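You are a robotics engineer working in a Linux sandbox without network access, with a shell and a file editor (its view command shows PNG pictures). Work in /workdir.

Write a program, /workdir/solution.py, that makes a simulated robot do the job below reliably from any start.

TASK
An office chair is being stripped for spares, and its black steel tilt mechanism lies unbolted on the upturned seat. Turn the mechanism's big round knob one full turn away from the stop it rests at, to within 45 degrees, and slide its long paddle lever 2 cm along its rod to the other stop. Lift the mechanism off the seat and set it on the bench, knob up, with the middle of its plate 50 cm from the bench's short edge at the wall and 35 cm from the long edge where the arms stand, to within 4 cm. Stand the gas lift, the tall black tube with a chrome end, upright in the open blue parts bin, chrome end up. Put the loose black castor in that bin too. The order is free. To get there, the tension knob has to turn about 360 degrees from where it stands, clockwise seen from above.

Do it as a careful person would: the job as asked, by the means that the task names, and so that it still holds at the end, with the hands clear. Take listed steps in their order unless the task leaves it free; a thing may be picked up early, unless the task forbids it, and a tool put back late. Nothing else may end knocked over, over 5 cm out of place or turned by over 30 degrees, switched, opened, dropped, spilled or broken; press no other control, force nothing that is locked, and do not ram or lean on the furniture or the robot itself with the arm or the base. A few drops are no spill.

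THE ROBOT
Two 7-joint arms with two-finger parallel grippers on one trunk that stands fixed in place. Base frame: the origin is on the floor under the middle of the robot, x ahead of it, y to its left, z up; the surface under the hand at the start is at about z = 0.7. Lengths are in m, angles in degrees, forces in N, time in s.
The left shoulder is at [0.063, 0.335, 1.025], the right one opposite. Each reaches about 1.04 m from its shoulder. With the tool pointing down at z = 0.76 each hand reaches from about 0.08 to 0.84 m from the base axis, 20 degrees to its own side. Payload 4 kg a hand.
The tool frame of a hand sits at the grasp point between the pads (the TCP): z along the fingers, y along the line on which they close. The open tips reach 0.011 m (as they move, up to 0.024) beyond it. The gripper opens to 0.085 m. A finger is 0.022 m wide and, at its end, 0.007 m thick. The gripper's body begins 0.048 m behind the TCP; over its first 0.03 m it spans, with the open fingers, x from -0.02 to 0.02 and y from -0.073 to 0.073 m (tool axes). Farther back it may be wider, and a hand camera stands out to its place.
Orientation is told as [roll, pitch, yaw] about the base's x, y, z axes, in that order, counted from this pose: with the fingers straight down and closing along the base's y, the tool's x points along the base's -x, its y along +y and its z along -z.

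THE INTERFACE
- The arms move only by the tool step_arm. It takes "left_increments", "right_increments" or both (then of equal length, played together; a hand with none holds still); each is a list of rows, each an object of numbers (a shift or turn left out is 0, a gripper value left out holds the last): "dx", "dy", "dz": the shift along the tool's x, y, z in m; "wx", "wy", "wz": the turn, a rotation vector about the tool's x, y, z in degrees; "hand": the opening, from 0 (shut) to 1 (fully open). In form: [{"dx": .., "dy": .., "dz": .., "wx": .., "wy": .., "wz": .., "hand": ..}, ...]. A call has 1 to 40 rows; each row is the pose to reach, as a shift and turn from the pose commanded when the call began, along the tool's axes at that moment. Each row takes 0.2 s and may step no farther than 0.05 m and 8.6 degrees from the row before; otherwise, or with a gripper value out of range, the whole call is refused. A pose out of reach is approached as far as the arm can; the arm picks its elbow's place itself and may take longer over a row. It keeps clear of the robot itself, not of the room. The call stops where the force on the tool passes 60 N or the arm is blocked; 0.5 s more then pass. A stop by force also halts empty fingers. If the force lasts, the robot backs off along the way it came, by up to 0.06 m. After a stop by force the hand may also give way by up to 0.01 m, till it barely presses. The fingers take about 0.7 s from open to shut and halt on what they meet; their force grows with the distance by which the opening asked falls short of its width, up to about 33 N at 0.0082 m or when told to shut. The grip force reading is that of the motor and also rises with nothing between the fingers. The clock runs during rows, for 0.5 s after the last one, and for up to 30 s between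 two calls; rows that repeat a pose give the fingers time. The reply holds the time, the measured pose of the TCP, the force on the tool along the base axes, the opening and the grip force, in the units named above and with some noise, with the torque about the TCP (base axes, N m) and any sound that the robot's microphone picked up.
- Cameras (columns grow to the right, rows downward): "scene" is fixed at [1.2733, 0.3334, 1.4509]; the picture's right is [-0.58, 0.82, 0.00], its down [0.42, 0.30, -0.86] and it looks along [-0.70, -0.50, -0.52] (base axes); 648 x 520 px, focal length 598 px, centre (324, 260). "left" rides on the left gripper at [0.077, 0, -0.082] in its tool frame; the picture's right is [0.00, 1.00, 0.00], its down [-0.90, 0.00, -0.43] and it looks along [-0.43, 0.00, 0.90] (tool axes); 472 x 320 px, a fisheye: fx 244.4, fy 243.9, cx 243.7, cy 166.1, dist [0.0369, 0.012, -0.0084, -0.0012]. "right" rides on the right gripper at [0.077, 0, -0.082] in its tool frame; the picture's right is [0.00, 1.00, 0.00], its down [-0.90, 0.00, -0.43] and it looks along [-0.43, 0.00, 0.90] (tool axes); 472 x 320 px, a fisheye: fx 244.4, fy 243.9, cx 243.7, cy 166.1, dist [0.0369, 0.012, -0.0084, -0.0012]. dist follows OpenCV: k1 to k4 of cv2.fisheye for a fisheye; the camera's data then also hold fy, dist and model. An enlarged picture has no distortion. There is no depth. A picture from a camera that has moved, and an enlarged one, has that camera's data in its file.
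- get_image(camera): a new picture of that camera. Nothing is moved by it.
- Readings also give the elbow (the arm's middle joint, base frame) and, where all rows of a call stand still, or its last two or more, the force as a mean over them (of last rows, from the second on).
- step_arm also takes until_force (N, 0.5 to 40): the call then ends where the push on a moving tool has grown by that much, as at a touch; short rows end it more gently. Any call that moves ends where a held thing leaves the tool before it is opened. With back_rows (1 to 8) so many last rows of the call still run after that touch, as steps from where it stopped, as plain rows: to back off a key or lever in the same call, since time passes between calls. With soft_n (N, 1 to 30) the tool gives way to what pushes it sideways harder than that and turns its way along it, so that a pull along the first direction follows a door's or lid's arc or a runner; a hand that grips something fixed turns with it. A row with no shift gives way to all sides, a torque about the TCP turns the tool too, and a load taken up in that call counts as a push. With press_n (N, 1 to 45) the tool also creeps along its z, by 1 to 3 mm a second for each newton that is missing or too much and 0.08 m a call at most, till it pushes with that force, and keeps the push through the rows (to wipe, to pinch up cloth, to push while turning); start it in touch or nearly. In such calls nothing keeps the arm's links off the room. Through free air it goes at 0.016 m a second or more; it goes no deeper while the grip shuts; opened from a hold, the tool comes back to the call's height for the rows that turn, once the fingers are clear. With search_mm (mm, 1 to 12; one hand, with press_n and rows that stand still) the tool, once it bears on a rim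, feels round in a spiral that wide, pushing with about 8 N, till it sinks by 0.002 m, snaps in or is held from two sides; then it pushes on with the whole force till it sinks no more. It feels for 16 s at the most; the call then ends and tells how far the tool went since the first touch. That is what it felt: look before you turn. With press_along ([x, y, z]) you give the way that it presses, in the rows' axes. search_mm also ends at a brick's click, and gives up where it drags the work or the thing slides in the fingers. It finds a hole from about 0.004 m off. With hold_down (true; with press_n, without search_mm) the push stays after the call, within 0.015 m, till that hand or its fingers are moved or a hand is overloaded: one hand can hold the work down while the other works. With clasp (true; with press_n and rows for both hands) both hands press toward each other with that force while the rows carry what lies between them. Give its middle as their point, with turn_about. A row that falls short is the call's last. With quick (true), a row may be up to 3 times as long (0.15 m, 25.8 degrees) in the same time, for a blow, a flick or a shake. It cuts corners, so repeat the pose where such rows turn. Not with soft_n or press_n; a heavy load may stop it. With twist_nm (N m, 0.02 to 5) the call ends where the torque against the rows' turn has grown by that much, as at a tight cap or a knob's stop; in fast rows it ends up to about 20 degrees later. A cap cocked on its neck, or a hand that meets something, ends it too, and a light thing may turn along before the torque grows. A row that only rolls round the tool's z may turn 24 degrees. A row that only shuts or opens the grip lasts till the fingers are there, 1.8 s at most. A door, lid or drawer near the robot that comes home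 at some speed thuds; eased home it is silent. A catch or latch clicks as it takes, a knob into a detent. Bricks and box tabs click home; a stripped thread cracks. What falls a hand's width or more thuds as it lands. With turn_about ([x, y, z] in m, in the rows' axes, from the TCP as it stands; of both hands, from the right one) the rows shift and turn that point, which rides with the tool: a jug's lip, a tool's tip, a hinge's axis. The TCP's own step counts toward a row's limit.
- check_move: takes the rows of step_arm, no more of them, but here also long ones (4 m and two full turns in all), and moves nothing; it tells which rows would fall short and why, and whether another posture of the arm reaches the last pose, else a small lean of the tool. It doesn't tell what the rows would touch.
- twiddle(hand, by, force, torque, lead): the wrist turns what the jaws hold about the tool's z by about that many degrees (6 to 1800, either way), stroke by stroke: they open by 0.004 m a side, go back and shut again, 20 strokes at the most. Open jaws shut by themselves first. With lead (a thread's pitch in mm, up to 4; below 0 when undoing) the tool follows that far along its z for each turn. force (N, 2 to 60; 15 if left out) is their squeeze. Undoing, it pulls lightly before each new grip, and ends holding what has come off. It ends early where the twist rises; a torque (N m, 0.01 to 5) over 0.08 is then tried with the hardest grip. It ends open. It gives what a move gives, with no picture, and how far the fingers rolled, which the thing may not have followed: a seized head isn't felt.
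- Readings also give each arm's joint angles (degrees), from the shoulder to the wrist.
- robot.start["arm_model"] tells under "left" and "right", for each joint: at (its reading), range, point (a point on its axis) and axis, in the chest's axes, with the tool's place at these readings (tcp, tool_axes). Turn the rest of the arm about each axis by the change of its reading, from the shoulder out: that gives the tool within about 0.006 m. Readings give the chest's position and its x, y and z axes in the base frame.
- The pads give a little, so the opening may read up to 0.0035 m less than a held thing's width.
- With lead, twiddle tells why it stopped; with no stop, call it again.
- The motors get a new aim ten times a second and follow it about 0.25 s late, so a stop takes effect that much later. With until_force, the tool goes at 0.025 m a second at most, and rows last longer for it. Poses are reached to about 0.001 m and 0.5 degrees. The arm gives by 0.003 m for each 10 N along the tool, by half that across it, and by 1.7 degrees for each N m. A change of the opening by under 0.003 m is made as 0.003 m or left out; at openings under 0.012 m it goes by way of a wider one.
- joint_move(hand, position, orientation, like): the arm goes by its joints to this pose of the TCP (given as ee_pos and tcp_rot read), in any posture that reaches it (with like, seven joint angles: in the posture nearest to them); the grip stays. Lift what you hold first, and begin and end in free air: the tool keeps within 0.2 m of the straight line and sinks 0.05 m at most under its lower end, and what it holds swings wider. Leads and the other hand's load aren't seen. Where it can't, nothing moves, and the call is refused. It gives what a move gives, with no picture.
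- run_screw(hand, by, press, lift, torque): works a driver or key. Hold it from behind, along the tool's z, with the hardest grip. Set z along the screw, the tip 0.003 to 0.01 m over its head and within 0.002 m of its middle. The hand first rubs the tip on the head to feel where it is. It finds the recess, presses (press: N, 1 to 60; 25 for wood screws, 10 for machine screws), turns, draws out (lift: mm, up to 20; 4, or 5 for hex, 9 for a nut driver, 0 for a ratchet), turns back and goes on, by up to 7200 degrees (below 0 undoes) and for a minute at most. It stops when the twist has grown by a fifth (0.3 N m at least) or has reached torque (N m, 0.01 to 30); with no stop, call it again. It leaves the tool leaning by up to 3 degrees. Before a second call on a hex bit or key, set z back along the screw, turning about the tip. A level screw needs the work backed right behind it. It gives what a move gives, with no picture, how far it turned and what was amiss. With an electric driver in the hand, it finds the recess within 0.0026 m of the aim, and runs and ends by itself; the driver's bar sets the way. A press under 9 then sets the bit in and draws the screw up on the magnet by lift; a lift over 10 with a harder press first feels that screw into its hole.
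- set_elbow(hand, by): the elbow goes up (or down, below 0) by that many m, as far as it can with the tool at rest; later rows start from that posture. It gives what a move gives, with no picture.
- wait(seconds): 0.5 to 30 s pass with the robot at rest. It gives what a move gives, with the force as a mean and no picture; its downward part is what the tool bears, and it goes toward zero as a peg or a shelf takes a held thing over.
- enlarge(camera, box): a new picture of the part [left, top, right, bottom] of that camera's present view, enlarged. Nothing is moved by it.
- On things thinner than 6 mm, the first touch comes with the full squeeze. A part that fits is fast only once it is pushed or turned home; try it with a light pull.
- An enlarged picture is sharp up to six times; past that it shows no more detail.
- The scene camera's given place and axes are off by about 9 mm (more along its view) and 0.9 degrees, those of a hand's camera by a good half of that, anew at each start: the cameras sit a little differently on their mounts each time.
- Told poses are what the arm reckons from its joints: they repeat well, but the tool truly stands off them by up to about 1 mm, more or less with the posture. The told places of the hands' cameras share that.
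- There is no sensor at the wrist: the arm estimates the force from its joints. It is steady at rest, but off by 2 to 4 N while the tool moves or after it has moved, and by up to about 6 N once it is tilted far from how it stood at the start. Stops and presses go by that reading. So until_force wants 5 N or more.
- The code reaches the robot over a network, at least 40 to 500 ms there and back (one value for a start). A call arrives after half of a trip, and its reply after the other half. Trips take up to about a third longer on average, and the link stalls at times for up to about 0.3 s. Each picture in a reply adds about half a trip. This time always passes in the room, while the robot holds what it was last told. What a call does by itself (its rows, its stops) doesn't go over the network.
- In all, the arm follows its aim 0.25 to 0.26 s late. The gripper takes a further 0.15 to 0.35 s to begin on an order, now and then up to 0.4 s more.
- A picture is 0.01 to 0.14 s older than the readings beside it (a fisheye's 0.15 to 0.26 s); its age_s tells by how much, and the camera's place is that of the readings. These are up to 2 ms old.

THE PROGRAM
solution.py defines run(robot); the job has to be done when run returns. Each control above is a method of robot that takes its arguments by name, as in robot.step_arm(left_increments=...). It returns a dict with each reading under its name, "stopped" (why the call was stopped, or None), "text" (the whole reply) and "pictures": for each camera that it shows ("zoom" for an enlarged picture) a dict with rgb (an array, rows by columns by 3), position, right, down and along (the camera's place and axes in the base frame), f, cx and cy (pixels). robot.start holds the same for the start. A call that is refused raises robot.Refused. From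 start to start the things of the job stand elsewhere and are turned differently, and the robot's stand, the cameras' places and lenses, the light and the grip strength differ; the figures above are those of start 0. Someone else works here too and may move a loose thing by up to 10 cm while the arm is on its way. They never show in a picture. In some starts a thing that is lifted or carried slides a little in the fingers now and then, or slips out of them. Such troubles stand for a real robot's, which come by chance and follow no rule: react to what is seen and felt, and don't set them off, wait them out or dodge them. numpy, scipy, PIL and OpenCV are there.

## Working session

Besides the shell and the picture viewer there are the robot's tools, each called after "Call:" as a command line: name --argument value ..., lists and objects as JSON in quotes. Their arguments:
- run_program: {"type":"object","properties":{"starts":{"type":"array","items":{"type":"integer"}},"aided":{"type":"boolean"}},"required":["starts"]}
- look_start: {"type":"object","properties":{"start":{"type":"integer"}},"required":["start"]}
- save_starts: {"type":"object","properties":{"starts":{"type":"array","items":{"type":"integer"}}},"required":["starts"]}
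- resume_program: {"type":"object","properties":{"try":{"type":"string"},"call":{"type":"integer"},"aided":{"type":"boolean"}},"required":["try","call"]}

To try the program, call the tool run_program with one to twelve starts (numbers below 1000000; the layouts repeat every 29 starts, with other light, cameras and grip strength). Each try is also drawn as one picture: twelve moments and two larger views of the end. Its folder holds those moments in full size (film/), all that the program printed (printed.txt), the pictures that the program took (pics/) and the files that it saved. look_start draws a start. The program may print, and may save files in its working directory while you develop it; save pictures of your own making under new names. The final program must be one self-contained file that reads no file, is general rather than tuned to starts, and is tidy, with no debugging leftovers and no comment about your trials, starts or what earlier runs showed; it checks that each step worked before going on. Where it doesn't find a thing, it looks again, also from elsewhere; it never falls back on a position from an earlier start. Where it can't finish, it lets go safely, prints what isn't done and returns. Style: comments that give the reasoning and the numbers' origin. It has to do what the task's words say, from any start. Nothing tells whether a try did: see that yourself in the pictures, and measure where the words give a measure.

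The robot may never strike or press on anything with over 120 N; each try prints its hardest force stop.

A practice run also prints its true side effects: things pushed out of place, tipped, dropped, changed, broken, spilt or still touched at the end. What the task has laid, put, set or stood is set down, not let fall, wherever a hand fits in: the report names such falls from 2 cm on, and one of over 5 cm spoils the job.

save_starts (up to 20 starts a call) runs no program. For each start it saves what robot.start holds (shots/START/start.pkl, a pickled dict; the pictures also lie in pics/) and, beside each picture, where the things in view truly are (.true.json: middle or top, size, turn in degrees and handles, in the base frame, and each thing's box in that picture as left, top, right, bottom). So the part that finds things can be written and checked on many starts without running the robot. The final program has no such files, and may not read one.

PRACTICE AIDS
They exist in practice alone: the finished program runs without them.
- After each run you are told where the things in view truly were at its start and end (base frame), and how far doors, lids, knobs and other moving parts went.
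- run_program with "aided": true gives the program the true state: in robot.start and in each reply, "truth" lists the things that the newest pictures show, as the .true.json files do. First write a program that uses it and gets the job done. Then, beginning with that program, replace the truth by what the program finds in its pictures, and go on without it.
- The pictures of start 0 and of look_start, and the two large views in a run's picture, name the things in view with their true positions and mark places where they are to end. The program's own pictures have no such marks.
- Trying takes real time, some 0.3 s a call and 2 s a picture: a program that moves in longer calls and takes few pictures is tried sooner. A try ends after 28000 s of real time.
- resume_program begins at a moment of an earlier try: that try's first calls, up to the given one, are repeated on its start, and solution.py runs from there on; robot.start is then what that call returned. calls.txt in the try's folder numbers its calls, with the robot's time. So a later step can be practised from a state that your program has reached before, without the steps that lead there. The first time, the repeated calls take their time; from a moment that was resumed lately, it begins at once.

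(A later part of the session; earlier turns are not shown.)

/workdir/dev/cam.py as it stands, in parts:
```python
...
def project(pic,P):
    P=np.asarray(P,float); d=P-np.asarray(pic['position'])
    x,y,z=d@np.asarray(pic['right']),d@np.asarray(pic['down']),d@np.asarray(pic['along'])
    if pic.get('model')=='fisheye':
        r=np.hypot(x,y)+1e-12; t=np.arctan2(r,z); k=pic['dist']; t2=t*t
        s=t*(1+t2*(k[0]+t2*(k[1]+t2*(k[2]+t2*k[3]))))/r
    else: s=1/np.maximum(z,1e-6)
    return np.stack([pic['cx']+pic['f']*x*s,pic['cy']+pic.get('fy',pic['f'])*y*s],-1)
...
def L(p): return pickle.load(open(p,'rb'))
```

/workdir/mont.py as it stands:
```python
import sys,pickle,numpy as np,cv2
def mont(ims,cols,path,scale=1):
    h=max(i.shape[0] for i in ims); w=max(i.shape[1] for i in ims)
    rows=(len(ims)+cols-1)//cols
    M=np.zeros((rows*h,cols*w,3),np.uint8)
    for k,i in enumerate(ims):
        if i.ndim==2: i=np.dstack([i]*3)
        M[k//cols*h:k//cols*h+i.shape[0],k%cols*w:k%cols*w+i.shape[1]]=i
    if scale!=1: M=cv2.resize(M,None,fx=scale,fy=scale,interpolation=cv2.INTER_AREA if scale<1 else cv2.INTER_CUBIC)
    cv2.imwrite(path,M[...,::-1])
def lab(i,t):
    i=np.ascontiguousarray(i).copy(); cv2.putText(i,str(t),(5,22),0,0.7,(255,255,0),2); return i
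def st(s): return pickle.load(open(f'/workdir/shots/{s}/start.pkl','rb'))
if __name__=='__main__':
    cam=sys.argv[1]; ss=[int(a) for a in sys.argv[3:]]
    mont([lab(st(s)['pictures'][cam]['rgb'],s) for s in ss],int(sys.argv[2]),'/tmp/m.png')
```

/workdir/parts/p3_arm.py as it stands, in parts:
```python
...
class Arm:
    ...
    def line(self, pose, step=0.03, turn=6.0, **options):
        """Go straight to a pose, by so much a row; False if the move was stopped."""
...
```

```bash
cd /workdir; cut -c1-200 runs/009_start0/printed.txt | head -190
```

```text
STEP bin_castor
    1    4.9 joint l [0.3598, 0.2805, 1.22] [0, 0, 0] F [-0.6, 0.2, -0.1] T [0.03, -0.34, -0.11] w 0.0852 q [-62, 16, -95, 73, 16, 108, 152] 
        truth {'mech': (0.874, -0.227, 0.792, -90.0, 1), 'knob': (0.0,), 'lever': (0.0,), 'bin': (0.376, -0.154, 0.762, -84.0, 0), 'gas': (0.389, -0.407, 0.872, 117.0, 0), 'cas': (0.406, 0.103, 0.727,
    2   13.2 joint r [0.36, -0.2807, 1.2197] [0, 0, 0] F [0.5, 1.6, -0.7] T [-0.2, 0.05, 0.1] w 0.0852 q [-62, 15, -95, 73, 16, 108, 151] 
    3   14.3 wait r [0.36, -0.2807, 1.2197] [0, 0, 0] F [0.5, 1.4, -0.6] T [-0.19, 0.06, 0.09] w 0.0852 q [-62, 15, -95, 73, 16, 108, 151] 
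   10   27.9 joint l [0.4267, 0.1002, 0.8431] [0, 14, 180] F [-0.7, 0.6, -0.6] T [-0.06, -0.31, -0.03] w 0.0852 q [50, 27, 15, 118, 4, 24, -39] 
        truth {'wheel': (0.0,)}
   11   28.9 wait l [0.4268, 0.1002, 0.8432] [0, 14, 180] F [-0.6, 0.6, -0.6] T [-0.06, -0.31, -0.03] w 0.0852 q [50, 27, 15, 118, 4, 24, -39] 
   14   29.9 step_ l [0.4267, 0.1002, 0.8432] [0, 14, 180] F [-0.7, 0.6, -0.6] T [-0.06, -0.31, -0.03] w 0.0852 q [50, 27, 15, 118, 4, 24, -39] 
   15   31.9 step_ l [0.4377, 0.1003, 0.7537] [0, 14, 180] F [-1.1, -0.3, 0.8] T [0.04, -0.38, 0.02] w 0.0852 q [46, 40, 13, 120, 2, 10, -39] 
   16   33.7 step_ l [0.4381, 0.0997, 0.7544] [0, 14, -180] F [0.8, 0.6, 1.0] T [-0.03, -0.15, -0.05] w 0.0636 q [46, 40, 13, 120, 2, 10, -39] 
        truth {'cas': (0.412, 0.096, 0.727, -81.0, 90), 'wheel': (-20.6,)}
bin_castor: the castor is not in the jaws (they read 0.064 m)
   17   34.9 step_ l [0.4381, 0.0997, 0.7544] [0, 14, -180] F [0.7, 0.5, 1.0] T [-0.02, -0.14, -0.02] w 0.0796 q [46, 40, 13, 120, 2, 10, -39] 
   18   36.5 step_ l [0.4273, 0.1004, 0.8443] [0, 14, -180] F [-0.4, 0.2, 0.0] T [-0.1, -0.24, 0.04] w 0.0796 q [50, 27, 16, 118, 3, 24, -39] 
   19   37.6 step_ l [0.4274, 0.1003, 0.844] [0, 14, -180] F [-0.6, 0.4, -0.3] T [-0.13, -0.28, 0.02] w 0.0852 q [50, 27, 16, 118, 3, 24, -39] 
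STEP bin_castor
   20   44.4 joint l [0.3603, 0.2802, 1.22] [0, 0, 0] F [-0.2, 0.8, 0.0] T [-0.11, -0.16, 0.0] w 0.0852 q [87, 20, 113, 76, -20, 111, -159] 
   21   45.5 wait l [0.3603, 0.2802, 1.2198] [0, 0, 0] F [-0.2, 0.9, 0.0] T [-0.12, -0.16, 0.02] w 0.0852 q [87, 20, 113, 76, -20, 111, -159] 
   24   59.5 joint r [0.4328, 0.0968, 0.8432] [0, 14, -171] F [-0.2, -2.4, -0.5] T [0.29, -0.08, 0.11] w 0.0852 q [54, 40, 0, 90, 15, 41, -56] 
   25   60.5 wait r [0.433, 0.0967, 0.8434] [0, 14, -171] F [-0.3, -2.4, -0.4] T [0.3, -0.12, 0.1] w 0.0852 q [54, 40, 0, 90, 15, 41, -56] 
   28   61.5 step_ r [0.4329, 0.0967, 0.8433] [0, 14, -171] F [-0.3, -2.4, -0.4] T [0.31, -0.11, 0.1] w 0.0852 q [54, 40, 0, 90, 15, 41, -56] 
   29   63.2 step_ r [0.4438, 0.0981, 0.7536] [0, 14, -171] F [1.1, -0.3, 0.9] T [0.04, 0.14, 0.1] w 0.0852 q [54, 50, 2, 91, 16, 30, -57] 
   30   65.4 step_ r [0.4441, 0.0985, 0.7543] [0, 14, -171] F [0.6, -0.2, 0.0] T [0.01, 0.03, 0.13] w 0.0636 q [54, 50, 2, 91, 16, 30, -57] 
        truth {'cas': (0.418, 0.09, 0.727, -72.0, 90), 'wheel': (-41.6,)}
bin_castor: the castor is not in the jaws (they read 0.064 m)
   31   66.6 step_ r [0.4441, 0.0985, 0.7543] [0, 14, -171] F [0.3, -0.3, 0.1] T [0.01, 0.01, 0.12] w 0.0796 q [54, 50, 2, 91, 16, 30, -57] 
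   32   68.1 step_ r [0.433, 0.0966, 0.8439] [0, 14, -171] F [-0.4, -1.5, -1.2] T [0.15, -0.16, 0.1] w 0.0796 q [54, 40, 1, 90, 14, 41, -55] 
   33   69.1 step_ r [0.4328, 0.0965, 0.8426] [0, 14, -171] F [-0.4, -1.9, -0.7] T [0.16, -0.12, 0.07] w 0.0852 q [54, 40, 1, 90, 14, 41, -55] 
STEP bin_castor
   34   75.3 joint r [0.3603, -0.2808, 1.2198] [0, 0, 0] F [0.5, 1.6, -2.8] T [-0.41, 0.16, 0.08] w 0.0852 q [86, 20, 113, 76, -20, 111, -159] 
   35   76.4 wait r [0.3603, -0.2807, 1.2197] [0, 0, 0] F [0.5, 1.6, -2.8] T [-0.41, 0.15, 0.07] w 0.0852 q [86, 20, 113, 76, -20, 111, -159] 
   38   86.4 joint r [0.439, 0.0935, 0.8436] [0, 14, -163] F [1.1, -1.4, 0.3] T [0.21, 0.2, -0.01] w 0.0852 q [60, 40, 12, 91, 0, 38, -34] 
   39   87.4 wait r [0.439, 0.0934, 0.8438] [0, 14, -163] F [1.1, -1.5, 0.1] T [0.23, 0.19, 0.01] w 0.0852 q [60, 40, 12, 91, 0, 38, -34] 
   42   88.5 step_ r [0.439, 0.0934, 0.8438] [0, 14, -163] F [1.1, -1.5, 0.2] T [0.22, 0.2, 0.0] w 0.0852 q [60, 40, 12, 91, 0, 38, -34] 
   43   90.5 step_ r [0.4495, 0.0961, 0.7538] [0, 14, -163] F [1.3, -0.5, 0.5] T [-0.03, 0.12, 0.12] w 0.0852 q [59, 49, 11, 92, -1, 28, -34] 
   44   92.2 step_ r [0.4496, 0.0961, 0.7548] [0, 14, -163] F [0.9, -1.0, 2.3] T [0.02, 0.13, 0.11] w 0.0636 q [59, 49, 11, 92, -1, 28, -34] 
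        truth {'cas': (0.426, 0.084, 0.727, -65.0, 90), 'wheel': (-61.3,)}
bin_castor: the castor is not in the jaws (they read 0.064 m)
   45   93.3 step_ r [0.4496, 0.0963, 0.7535] [0, 14, -163] F [1.1, -0.3, 0.4] T [0.0, 0.07, -0.01] w 0.0796 q [59, 49, 11, 92, -1, 27, -34] 
   46   94.9 step_ r [0.4391, 0.093, 0.8433] [0, 14, -163] F [1.3, -1.7, -0.6] T [0.26, 0.08, 0.12] w 0.0796 q [60, 40, 12, 92, 0, 38, -34] 
   47   96.1 step_ r [0.439, 0.093, 0.8432] [0, 14, -163] F [1.2, -1.9, -0.6] T [0.28, 0.08, 0.12] w 0.0852 q [60, 40, 12, 92, 0, 38, -34] 
STEP move_mechanism
   48  103.0 joint r [0.3604, -0.28, 1.2197] [0, 0, 0] F [0.2, 0.9, -1.0] T [-0.18, 0.05, 0.06] w 0.0852 q [87, 20, 114, 76, -20, 111, -159] 
   49  104.1 wait r [0.3604, -0.2801, 1.2197] [0, 0, 0] F [0.4, 0.9, -1.1] T [-0.2, 0.08, 0.06] w 0.0852 q [87, 20, 114, 76, -20, 111, -159] 
   52  111.8 joint r [0.8218, -0.1558, 0.8942] [0, 75, 162] F [-1.8, -0.8, 1.0] T [-0.09, -0.09, 0.28] w 0.0852 q [62, 80, 69, 87, -46, -6, -32] 
   53  112.9 wait r [0.8216, -0.1558, 0.8942] [0, 75, 162] F [-1.2, -0.8, 1.0] T [-0.09, -0.04, 0.27] w 0.0852 q [62, 80, 69, 87, -46, -6, -32] 
   56  113.8 step_ r [0.8216, -0.1557, 0.8943] [-1, 75, 162] F [-1.4, -0.9, 0.9] T [-0.09, -0.05, 0.27] w 0.0852 q [62, 80, 69, 87, -46, -6, -32] 
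   57  115.7 step_ r [0.8734, -0.1721, 0.8225] [0, 75, 162] F [-1.1, 0.6, 2.7] T [0.02, 0.26, -0.03] w 0.0852 q [56, 92, 73, 74, -52, -3, -35] 
   58  117.7 step_ r [0.8742, -0.1699, 0.823] [-1, 75, 162] F [0.0, 2.3, 0.7] T [-0.17, -0.03, -0.04] w 0.0568 q [56, 92, 72, 74, -52, -3, -35] 
   59  119.0 joint r [0.8736, -0.1731, 0.8443] [-5, 75, 158] F [-2.0, 0.5, -13.2] T [0.53, -0.34, 0.09] w 0.0568 q [55, 88, 70, 76, -49, -5, -34] 
        truth {'mech': (0.872, -0.229, 0.812, -90.0, 2)}
   60  122.4 joint r [0.8743, -0.1724, 0.8734] [0, 75, 163] F [-2.1, -1.6, -13.1] T [0.59, -0.19, 0.39] w 0.0568 q [56, 86, 72, 77, -10, -3, -71] 
        truth {'mech': (0.873, -0.228, 0.841, -90.0, 1)}
   61  125.3 joint r [0.7209, 0.1482, 0.8735] [0, 74, -153] F [-1.8, -1.1, -15.2] T [0.66, 0.04, -0.09] w 0.0568 q [74, 79, 64, 91, 4, -37, -68] 
        truth {'mech': (0.757, 0.111, 0.834, -44.0, 6), 'knob': (2.7,)}
   62  127.3 joint r [0.5448, 0.3142, 0.8738] [0, 74, -122] F [-1.4, -0.5, -15.4] T [0.37, 0.54, -0.21] w 0.0568 q [84, 78, 63, 94, 14, -58, -68] 
        truth {'mech': (0.594, 0.301, 0.835, -13.0, 6)}
   63  128.6 joint r [0.5449, 0.3144, 0.7941] [0, 75, -122] F [-2.9, -1.5, -14.5] T [0.29, 0.51, -0.24] w 0.0568 q [84, 90, 64, 90, 3, -60, -68] 
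        truth {'mech': (0.595, 0.302, 0.755, -13.0, 6)}
   64  132.4 step_ r [0.5437, 0.317, 0.7663] [11, 76, -111] F [-3.9, -2.2, -5.8] T [0.15, 0.42, -0.47] w 0.0568 q [85, 94, 63, 88, -2, -59, -64] stopped in row 16 (right hand): the force on the tool c
        truth {'mech': (0.597, 0.302, 0.733, -14.0, 0), 'knob': (1.5,)}
   65  134.8 step_ r [0.5437, 0.3168, 0.7621] [11, 76, -111] F [-3.2, -1.0, 2.1] T [-0.32, 0.05, -0.37] w 0.0732 q [85, 94, 63, 88, -3, -59, -64] 
   66  136.4 step_ r [0.5132, 0.2702, 0.8331] [11, 76, -111] F [-2.4, -1.3, -1.5] T [-0.08, 0.0, -0.19] w 0.0732 q [89, 86, 66, 104, 4, -68, -66] 
   67  137.6 step_ r [0.5135, 0.2703, 0.8333] [11, 76, -111] F [-2.5, -1.2, -1.6] T [-0.06, -0.04, -0.22] w 0.0852 q [89, 86, 66, 104, 4, -68, -66] 
   68  143.0 joint r [0.4688, 0.176, 1.0314] [37, 16, -33] F [-0.9, 0.8, -1.4] T [-0.07, -0.08, -0.16] w 0.0852 q [83, 50, 85, 89, 90, -81, -31] 
   69  147.3 joint r [0.3597, -0.2808, 1.2202] [0, 0, 0] F [0.1, 2.8, -0.8] T [-0.37, 0.0, -0.03] w 0.0852 q [88, 18, 112, 76, 162, -110, 18] 
   70  148.4 wait r [0.3597, -0.2807, 1.2201] [0, 0, 0] F [0.1, 2.7, -0.7] T [-0.36, 0.0, -0.02] w 0.0852 q [88, 18, 112, 76, 162, -110, 18] 
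STEP slide_lever
   73  149.7 wait r [0.3597, -0.2807, 1.2201] [0, 0, 0] F [0.2, 2.7, -0.7] T [-0.35, 0.01, -0.02] w 0.0852 q [88, 18, 112, 76, 162, -110, 18] 
   76  154.2 joint r [0.5847, 0.0658, 0.8198] [0, 0, 93] F [0.6, -0.2, -0.4] T [-0.08, 0.17, 0.0] w 0.0852 q [50, 62, 35, 51, 148, -74, 71] 
   77  155.3 wait r [0.5847, 0.0658, 0.8198] [0, 0, 93] F [0.7, -0.1, -0.3] T [-0.08, 0.18, -0.01] w 0.0852 q [50, 62, 35, 51, 148, -74, 71] 
   80  156.2 step_ r [0.5847, 0.0658, 0.8198] [0, 0, 93] F [0.6, -0.1, -0.4] T [-0.08, 0.17, 0.0] w 0.0852 q [50, 62, 35, 51, 148, -74, 71] 
   81  157.9 step_ r [0.5847, 0.0664, 0.7307] [0, 0, 93] F [0.1, 1.4, -1.9] T [-0.3, 0.09, 0.14] w 0.0852 q [50, 69, 34, 54, 145, -66, 73] 
   82  160.4 step_ r [0.5844, 0.0662, 0.7297] [0, 0, 94] F [-0.3, 2.1, -1.5] T [-0.37, 0.14, 0.59] w 0.038 q [50, 69, 33, 54, 146, -65, 74] 
   83  161.4 step_ r [0.5824, 0.0638, 0.7301] [0, 0, 94] F [-1.4, 4.7, -0.5] T [-0.47, 0.02, 0.63] w 0.0376 q [50, 68, 33, 55, 146, -65, 74] 
        truth {'lever': (0.0022,)}
   84  162.5 wait r [0.5823, 0.0635, 0.7302] [0, 0, 94] F [-2.6, 4.8, -0.9] T [-0.69, -0.46, 0.76] w 0.0376 q [50, 68, 33, 55, 146, -65, 75] 
   86  163.6 step_ r [0.5815, 0.0603, 0.73] [0, 0, 94] F [-1.3, 4.0, -0.9] T [-0.33, 0.22, 0.67] w 0.0376 q [50, 68, 33, 56, 146, -64, 75] 
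        truth {'lever': (0.0054,)}
   87  164.8 wait r [0.5814, 0.0601, 0.73] [0, 0, 94] F [-1.4, 3.8, -0.1] T [-0.21, 0.59, 1.06] w 0.0376 q [50, 68, 33, 56, 146, -64, 75] 
   89  165.8 step_ r [0.5805, 0.0567, 0.7301] [0, 0, 94] F [-0.8, 4.6, -0.4] T [-0.4, 0.51, 0.95] w 0.0376 q [50, 68, 33, 57, 146, -64, 76] 
        truth {'lever': (0.009,)}
   90  167.0 wait r [0.5804, 0.0564, 0.7302] [0, 0, 94] F [-2.0, 4.4, -0.3] T [-0.67, -0.18, 0.99] w 0.0376 q [50, 68, 33, 57, 146, -64, 76] 
   92  168.1 step_ r [0.5792, 0.0519, 0.7301] [0, 0, 94] F [-2.6, 4.6, 1.5] T [-0.19, 0.33, 1.01] w 0.0376 q [50, 67, 33, 59, 146, -63, 76] 
        truth {'lever': (0.0134,)}
   93  169.2 wait r [0.5791, 0.0517, 0.7301] [0, 0, 94] F [-1.6, 4.3, 1.0] T [-0.18, 0.45, 0.91] w 0.0376 q [50, 67, 33, 59, 146, -63, 76] 
   95  170.3 step_ r [0.5782, 0.0486, 0.7302] [0, 0, 94] F [-3.7, 3.7, 1.4] T [-0.24, -0.03, 0.89] w 0.0376 q [49, 67, 33, 60, 146, -63, 77] 
        truth {'lever': (0.0167,)}
   96  171.5 wait r [0.5783, 0.0483, 0.7303] [0, 0, 94] F [-2.7, 2.7, 2.0] T [-0.12, 0.38, 0.65] w 0.0376 q [49, 67, 33, 60, 146, -63, 77] 
   98  172.6 step_ r [0.5773, 0.0451, 0.7303] [0, 0, 94] F [-2.0, 3.4, 0.3] T [-0.32, -0.05, 0.77] w 0.0376 q [49, 66, 33, 60, 146, -62, 78] 
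        truth {'lever': (0.02,)}
   99  173.7 wait r [0.5773, 0.045, 0.7302] [0, 0, 94] F [-1.5, 2.9, 1.7] T [0.03, 0.65, 1.01] w 0.0376 q [49, 66, 33, 60, 146, -62, 78] 
  101  174.8 step_ r [0.5763, 0.042, 0.7302] [0, 0, 94] F [-2.1, 4.4, -1.3] T [-0.42, -0.41, 0.88] w 0.0372 q [49, 66, 33, 61, 145, -62, 78] 
        truth {'mech': (0.599, 0.298, 0.733, -16.0, 0)}
  102  176.0 wait r [0.5761, 0.0418, 0.7303] [0, 0, 94] F [-2.0, 3.4, -1.1] T [-0.21, -0.18, 0.76] w 0.0372 q [49, 66, 33, 61, 145, -62, 78] 
  104  177.7 step_ r [0.5764, 0.0415, 0.7306] [0, 0, 94] F [-0.2, 0.6, -0.8] T [-0.27, 0.09, 0.1] w 0.0536 q [49, 66, 33, 61, 145, -62, 78] 
  105  179.2 step_ r [0.5773, 0.0392, 0.8206] [0, 0, 93] F [-0.5, -0.4, -1.0] T [-0.06, -0.01, -0.16] w 0.0536 q [50, 59, 35, 59, 148, -71, 75] 
  106  180.4 step_ r [0.5774, 0.039, 0.8203] [0, 0, 93] F [-0.2, -0.4, -1.2] T [-0.11, 0.04, -0.16] w 0.0852 q [50, 59, 35, 59, 148, -71, 75] 
STEP turn_knob
  107  184.6 joint r [0.3599, -0.2812, 1.2198] [0, 0, 0] F [1.1, 1.3, -1.1] T [-0.27, 0.17, 0.11] w 0.0852 q [88, 19, 113, 76, 161, -110, 19] 
  108  185.6 wait r [0.3601, -0.2811, 1.2198] [0, 0, 0] F [0.8, 1.3, -1.2] T [-0.28, 0.15, 0.13] w 0.0852 q [88, 19, 113, 76, 161, -110, 19] 
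  111  189.7 joint l [0.546, 0.3123, 0.8619] [0, 0, 14] F [-0.6, -0.1, 0.8] T [-0.04, -0.37, 0.02] w 0.0852 q [30, 41, 46, 95, -34, 59, -166] 
  112  190.8 wait l [0.5461, 0.3121, 0.862] [0, 0, 14] F [-0.4, -0.1, 0.7] T [-0.03, -0.33, 0.01] w 0.0852 q [30, 41, 46, 95, -34, 59, -166] 
  115  191.7 step_ l [0.5461, 0.3121, 0.8619] [0, 0, 14] F [-0.4, 0.0, 0.7] T [-0.04, -0.34, 0.01] w 0.0852 q [30, 41, 46, 95, -34, 59, -166] 
  116  193.5 step_ l [0.5458, 0.3127, 0.7718] [0, 0, 14] F [-0.6, 0.7, 0.9] T [-0.14, -0.31, -0.04] w 0.0852 q [26, 49, 40, 99, -42, 48, -161] 
  117  195.3 step_ l [0.5457, 0.3122, 0.7721] [0, 0, 14] F [-0.6, -0.2, 2.8] T [0.73, 0.02, -0.07] w 0.0568 q [26, 49, 40, 99, -42, 48, -160] 
  118  199.3 step_ l [0.546, 0.3127, 0.7715] [0, 0, -156] F [-1.9, 0.9, 0.9] T [0.57, -0.03, -0.03] w 0.0568 q [0, 44, -4, 98, 5, 38, -30] 
        truth {'knob': (169.7,)}
  120  200.6 step_ l [0.5461, 0.3127, 0.7716] [0, 0, -156] F [-0.8, 0.6, 0.7] T [-0.06, -0.32, -0.07] w 0.0848 q [0, 44, -4, 98, 5, 38, -30] 
  121  203.5 step_ l [0.5463, 0.3121, 0.7723] [0, 0, 14] F [-0.9, 0.5, 0.1] T [-0.07, -0.32, -0.03] w 0.0848 q [40, 64, 70, 99, -65, 68, -144] 
  122  205.4 step_ l [0.546, 0.3124, 0.7722] [0, 0, 14] F [-1.0, 0.5, 0.4] T [-0.03, -0.36, -0.1] w 0.0572 q [40, 64, 70, 99, -65, 68, -144] 
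  123  210.1 step_ l [0.5461, 0.3121, 0.7716] [0, 0, -156] F [-3.1, 1.7, 3.0] T [0.22, -0.05, -0.01] w 0.0572 q [25, 48, 37, 99, -39, 46, 7] 
        truth {'knob': (339.4,)}
  125  212.7 step_ l [0.5455, 0.3125, 0.7704] [0, 0, -156] F [-1.1, 0.0, 0.8] T [0.17, -0.32, -0.08] w 0.0852 q [25, 48, 37, 99, -39, 46, 7] 
        truth {'mech': (0.599, 0.296, 0.733, -16.0, 0)}
  126  216.0 step_ l [0.546, 0.3122, 0.7717] [0, 0, 14] F [-0.7, 0.5, -0.1] T [0.04, -0.36, -0.07] w 0.0852 q [43, 72, 81, 100, -73, 78, -141] 
  127  217.9 step_ l [0.5459, 0.3118, 0.7717] [0, 0, 14] F [-3.6, -0.6, 0.8] T [0.06, -0.46, -0.14] w 0.0564 q [42, 72, 80, 99, -73, 78, -141] 
  128  219.0 step_ l [0.5459, 0.312, 0.7717] [0, 0, -6] F [-1.1, 1.3, 0.0] T [-0.16, -0.33, -0.07] w 0.0564 q [42, 70, 78, 99, -71, 76, -122] 
        truth {'knob': (359.3,)}
  130  220.3 step_ l [0.5459, 0.312, 0.7717] [0, 0, -6] F [-0.5, 1.3, -0.1] T [-0.23, -0.36, -0.01] w 0.0728 q [42, 70, 78, 99, -71, 76, -121] 
  131  221.8 step_ l [0.5466, 0.3117, 0.8621] [0, 0, -6] F [-0.7, 0.3, 0.5] T [-0.05, -0.27, -0.08] w 0.0728 q [44, 62, 85, 96, -62, 83, -125] 
  132  223.0 step_ l [0.5464, 0.3122, 0.8618] [0, 0, -6] F [-1.3, -0.2, -0.2] T [0.0, -0.38, -0.06] w 0.0848 q [44, 62, 85, 96, -62, 83, -125] 
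STEP bin_gas_lift
  133  225.9 joint l [0.36, 0.2806, 1.2201] [0, 0, 0] F [-0.3, -0.1, 0.9] T [0.03, -0.23, -0.09] w 0.0848 q [87, 20, 114, 76, -20, 111, -159] 
  134  227.0 wait l [0.3601, 0.2809, 1.2201] [0, 0, 0] F [-0.5, 0.0, 0.8] T [0.01, -0.28, -0.08] w 0.0848 q [87, 20, 114, 76, -20, 111, -159] 
  137  234.7 joint r [0.4013, -0.4782, 1.0704] [11, 22, -71] F [-0.2, -0.2, 0.3] T [-0.02, 0.04, -0.03] w 0.0852 q [2, 24, 63, 89, 145, -100, -11] 
  138  237.0 joint r [0.3818, -0.4476, 1.0649] [0, 55, -100] F [-1.7, -1.1, -1.7] T [0.24, -0.08, -0.11] w 0.0852 q [-34, 28, 28, 94, 137, -109, -31] 
  139  238.1 wait r [0.3819, -0.4476, 1.0647] [0, 55, -100] F [-1.8, -1.2, -1.7] T [0.26, -0.1, -0.13] w 0.0852 q [-34, 28, 28, 94, 137, -109, -31] 
  142  239.0 step_ r [0.3819, -0.4476, 1.0648] [0, 55, -100] F [-1.6, -1.3, -1.7] T [0.24, -0.08, -0.11] w 0.0852 q [-34, 28, 28, 94, 137, -109, -31] 
  143  241.0 step_ r [0.3888, -0.4072, 0.9841] [0, 55, -100] F [-2.1, -1.1, 0.1] T [0.02, 0.02, -0.28] w 0.0852 q [-31, 32, 26, 106, 134, -96, -24] 
  144  242.6 step_ r [0.389, -0.4072, 0.9848] [0, 55, -100] F [-1.4, -0.8, 0.5] T [-0.02, -0.01, -0.36] w 0.0264 q [-31, 32, 26, 106, 134, -96, -24] 
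  145  244.1 joint r [0.3893, -0.4073, 1.0166] [0, 55, -100] F [-2.2, -0.7, -13.4] T [0.49, -0.07, -0.37] w 0.0264 q [-38, 28, 15, 103, 137, -96, -31] 
        truth {'gas': (0.389, -0.407, 0.904, 117.0, 0)}
  146  246.0 joint r [0.3889, -0.4075, 1.1447] [0, 55, -100] F [-1.8, -1.5, -11.0] T [0.25, 0.01, -0.11] w 0.0264 q [-50, 19, -2, 90, 138, -107, -51] 
        truth {'gas': (0.389, -0.408, 1.032, 117.0, 0)}
  147  248.5 joint r [0.4206, -0.1491, 1.1448] [0, 55, -94] F [-2.6, -0.9, -10.2] T [0.05, -0.02, -0.31] w 0.0264 q [-13, 8, -2, 104, 126, -83, -67] 
        truth {'gas': (0.421, -0.149, 1.032, 123.0, 0)}
  148  250.4 joint r [0.4205, -0.1493, 1.0195] [0, 55, -94] F [-1.1, 0.0, -8.6] T [-0.1, 0.21, -0.11] w 0.0264 q [-14, 19, -2, 118, 121, -70, -47] 
        truth {'gas': (0.419, -0.149, 0.907, 123.0, 0)}
  149  251.5 wait r [0.4207, -0.1494, 1.0197] [0, 55, -94] F [-0.9, 0.0, -8.7] T [-0.1, 0.21, -0.1] w 0.0264 q [-14, 19, -2, 118, 121, -70, -47] 
  152  255.0 step_ r [0.4211, -0.1492, 0.9892] [0, 55, -94] F [-2.2, -0.8, -8.4] T [-0.01, -0.01, -0.21] w 0.0264 q [-12, 22, 0, 120, 119, -68, -41] stopped in row 14 (right hand): the force on the to
        truth {'gas': (0.42, -0.149, 0.877, 123.0, 0)}
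  153  256.2 step_ r [0.4206, -0.1495, 0.9891] [0, 55, -94] F [-1.0, -0.5, -1.2] T [-0.03, 0.14, -0.19] w 0.0428 q [-12, 22, 0, 120, 119, -68, -41] 
  154  257.9 step_ r [0.4176, -0.191, 1.0695] [0, 55, -94] F [-1.9, -0.2, -2.1] T [0.15, -0.01, -0.39] w 0.0428 q [-16, 14, 3, 112, 126, -81, -52] 
  155  259.3 step_ r [0.4177, -0.1908, 1.0691] [0, 55, -94] F [-2.4, -0.2, -1.0] T [0.23, 0.07, -0.25] w 0.0852 q [-16, 14, 3, 112, 126, -81, -52] 
  156  264.8 joint r [0.3604, -0.2802, 1.22] [0, 0, 0] F [0.2, 1.8, -3.6] T [-0.26, 0.09, 0.15] w 0.0852 q [92, 15, 110, 76, 165, -109, 14] 
  157  265.9 wait r [0.3604, -0.2804, 1.2199] [0, 0, 0] F [0.1, 1.7, -3.6] T [-0.25, 0.09, 0.15] w 0.0852 q [92, 15, 110, 76, 165, -109, 14] 
```

View /workdir/runs/009_start0/film.png

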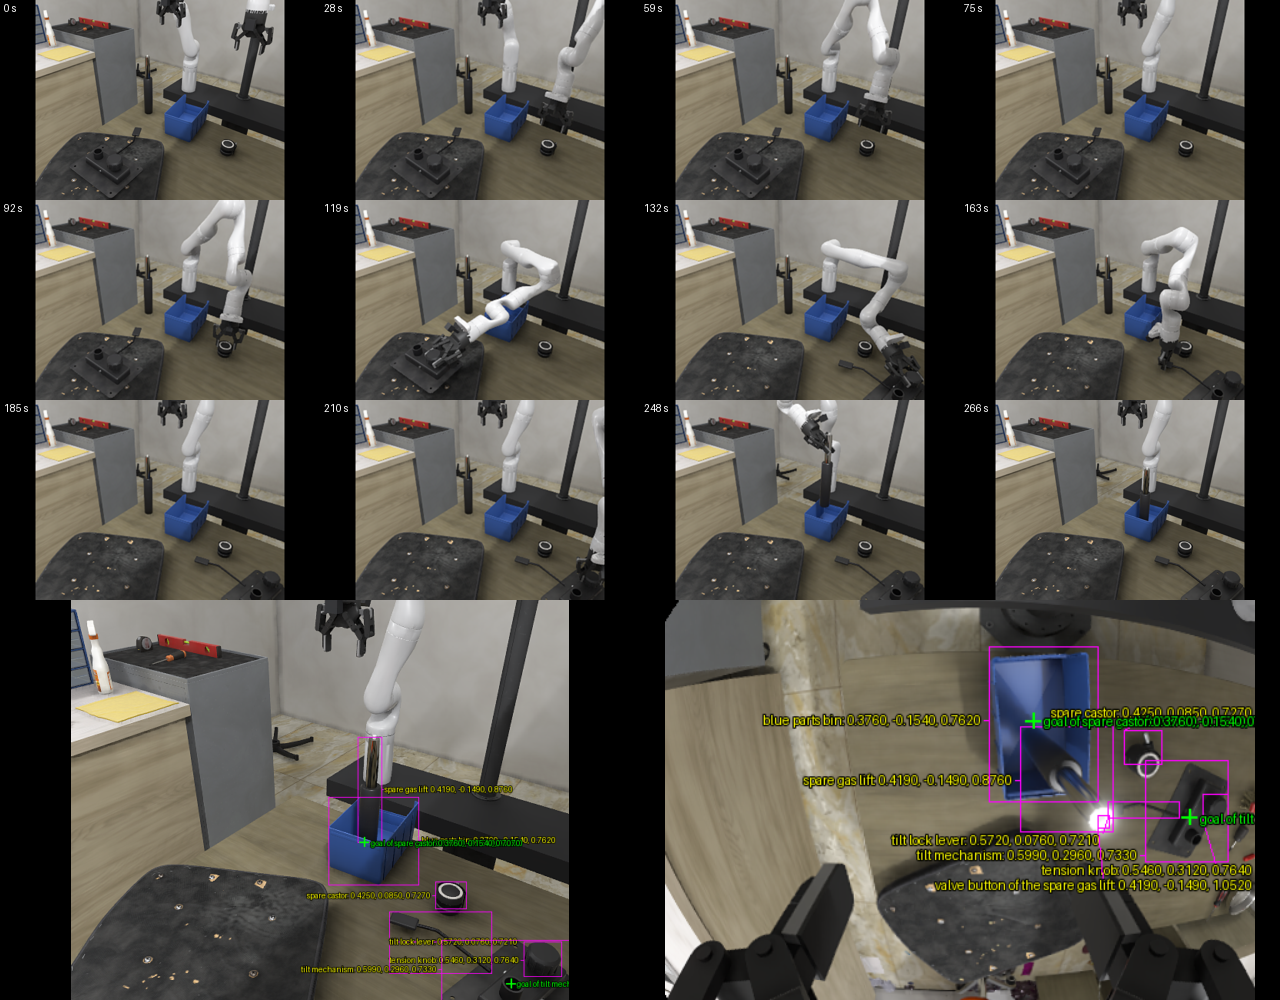

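```bash
cd /workdir; cat > sp.py <<'E'
import sys,glob,pickle,os
from mont import *
# sp.py cols gamma glob...
ims=[]
for g in sys.argv[3:]:
    for f in sorted(glob.glob(g)):
        i=pickle.load(open(f,'rb'))['pic']['rgb']
        ims.append(lab((255*(i/255.)**float(sys.argv[2])).astype(np.uint8),f.split('/')[-2].split('_')[-1][5:]+':'+os.path.basename(f)[1:-4]))
mont(ims,int(sys.argv[1]),'/tmp/m.png',scale=min(1,2000/(472*int(sys.argv[1]))))
E
ls runs/009_start0/*.pkl | xargs -n1 basename | tr '\n' ' '; python3 sp.py 4 0.8 'runs/009_start0/p00[1-8]*' 'runs/009_start0/p0*cl_til*' 'runs/009_start0/p0*cl*tilZ*' 'runs/009_start0/p0*cl*gas*' 'runs/009_start0/p0*cl*bin*'
```

```text
p001_sv_left.pkl p002_sv_left_casZ.pkl p003_sv_left_binZ.pkl p004_sv_right.pkl p005_sv_right_tilZ.pkl p006_sv_right_gasZ.pkl p007_cl_cas_left.pkl p008_cl_left_casZ.pkl p009_sv_left.pkl p010_sv_right.pkl p011_cl_cas_right.pkl p012_cl_right_casZ.pkl p013_sv_left.pkl p014_sv_right.pkl p015_cl_cas_right.pkl p016_cl_right_casZ.pkl p017_sv_left.pkl p018_sv_right.pkl p019_cl_til_right.pkl p020_cl_right_tilZ.pkl p021_sv_left.pkl p022_sv_right.pkl p023_sv_left.pkl p024_sv_right.pkl p025_cl_til_right.pkl p026_cl_right_tilZ.pkl p027_sv_left.pkl p028_sv_right.pkl p029_cl_til_left.pkl p030_cl_left_tilZ.pkl p031_sv_left.pkl p032_sv_right.pkl p033_cl_gas_right.pkl p034_cl_right_gasZ.pkl p035_cl_bin_right.pkl p036_cl_right_binZ.pkl p037_sv_left.pkl p038_sv_right.pkl 
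```

View /tmp/m.png

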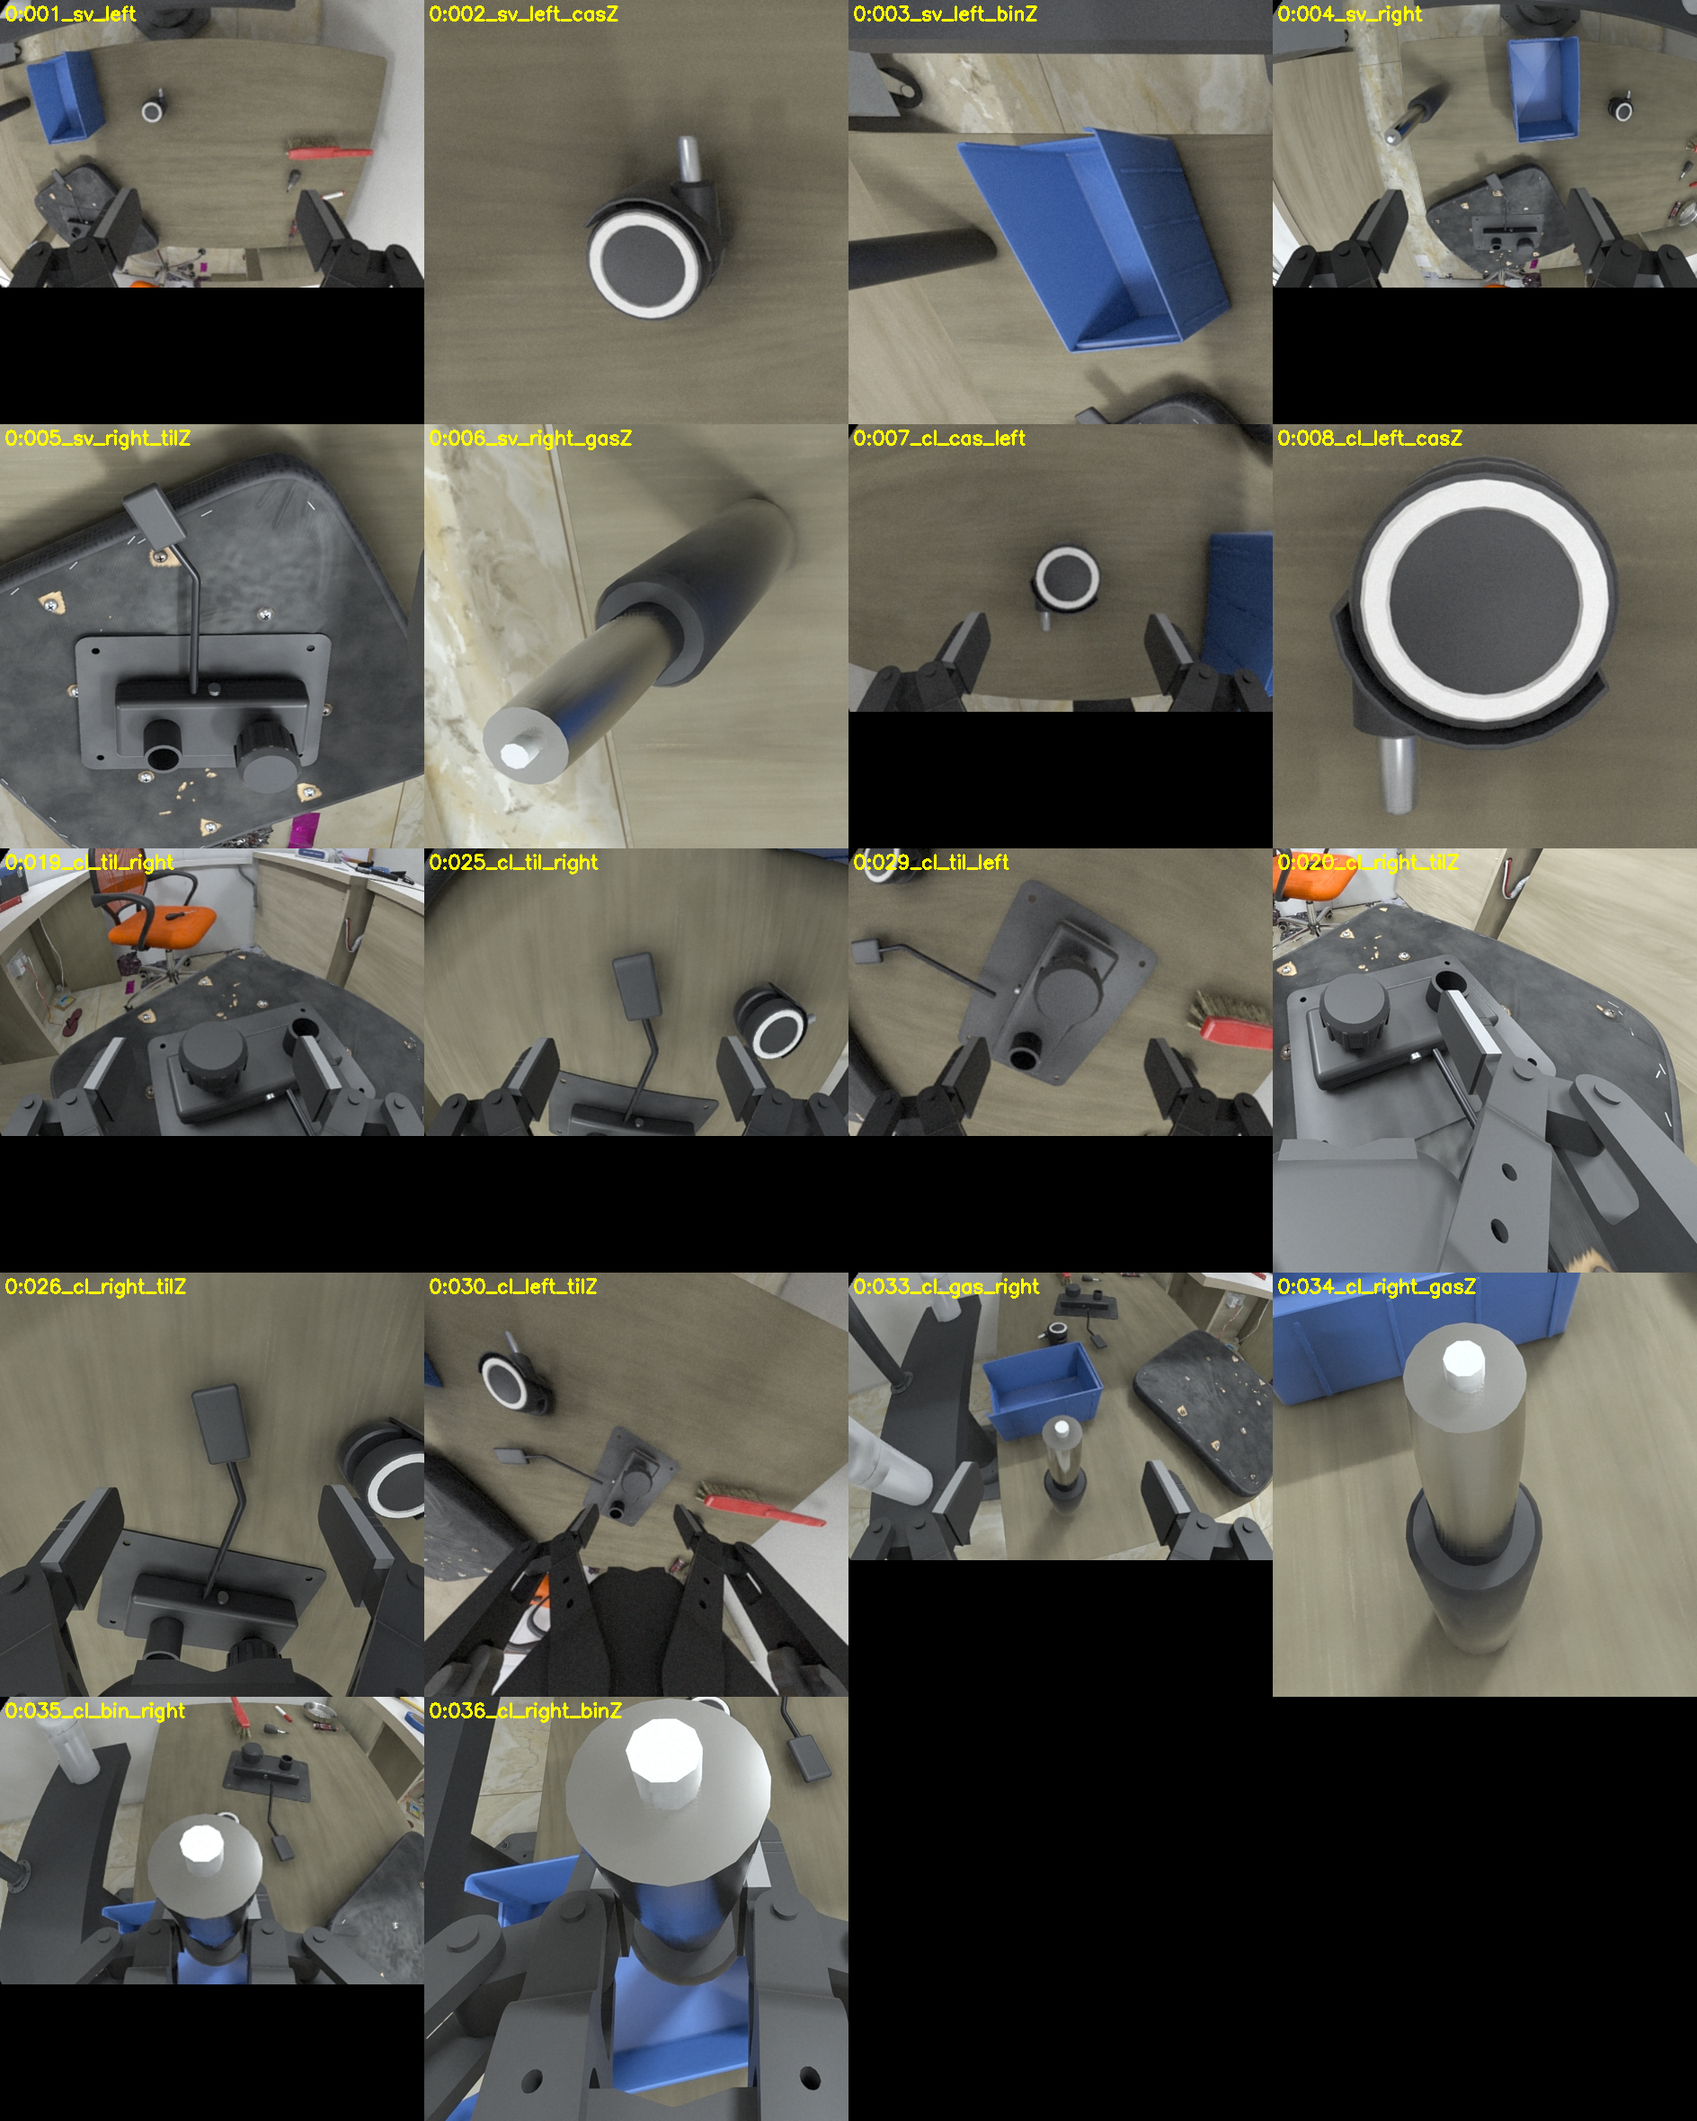

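```bash
cd /workdir; cat > dev/rect.py <<'E'
import sys,pickle,numpy as np,cv2
sys.path.insert(0,'/workdir'); sys.path.insert(0,'/workdir/dev')
from cam import *
from mont import mont,lab
def rect(pic,c,z,half,res,yaw=0,g=0.7,grid=0.01):
    n=int(half/res); a=np.arange(-n,n+1)*res
    X,Y=np.meshgrid(a,-a); cs,sn=np.cos(np.radians(yaw)),np.sin(np.radians(yaw))
    P=np.stack([c[0]+cs*X-sn*Y,c[1]+sn*X+cs*Y,0*X+z],-1)
    uv=project(pic,P).astype(np.float32)
    im=cv2.remap(pic['rgb'],uv[...,0],uv[...,1],cv2.INTER_CUBIC); im=(255*(im/255.)**g).astype(np.uint8)
    o=im.copy()
    for k in range(-int(half/grid),int(half/grid)+1):
        p=int(round(n+k*grid/res)); col=(255,0,0) if k==0 else (0,255,255) if k%5==0 else (255,255,0)
        cv2.line(o,(p,0),(p,2*n),col,1); cv2.line(o,(0,p),(2*n,p),col,1)
    return cv2.addWeighted(o,.3,im,.7,0)
E
python3 - <<'E'
import sys; sys.path.insert(0,'dev')
from rect import *
ims=[]
for f in ('runs/009_start0/p008_cl_left_casZ.pkl','runs/009_start1/p008_cl_left_casZ.pkl'):
    d=L(f); t=d['truth']['spare castor wheel']; print(t, d['truth']['spare castor'],d['pic']['position'])
    for z in (0.754,0.748,0.727): ims.append(lab(rect(d['pic'],t['centre'],z,0.065,0.0002,180),z))
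mont(ims,3,'/tmp/m.png')
E
```

```text
{'name': 'spare castor wheel', 'centre': [0.438, 0.1, 0.727], 'moves': 'turns', 'axis': [0.0, 0.0, 1.0], 'pivot': [0.438, 0.1, 0.727], 'now': 0.0, 'shut_open': [0.0, 360.0]} {'name': 'spare castor', 'centre': [0.406, 0.103, 0.727], 'size': [0.063, 0.042, 0.057], 'yaw': -90.0, 'tilt': 90, 'foot_top_z': [0.706, 0.748]} [0.4809 0.1002 0.941 ]
{'name': 'spare castor wheel', 'centre': [0.437, 0.15, 0.727], 'moves': 'turns', 'axis': [0.0, 0.0, 1.0], 'pivot': [0.437, 0.15, 0.727], 'now': 0.0, 'shut_open': [0.0, 360.0]} {'name': 'spare castor', 'centre': [0.406, 0.153, 0.727], 'size': [0.063, 0.042, 0.057], 'yaw': -90.0, 'tilt': 90, 'foot_top_z': [0.706, 0.748]} [0.4825 0.1494 0.9412]
```

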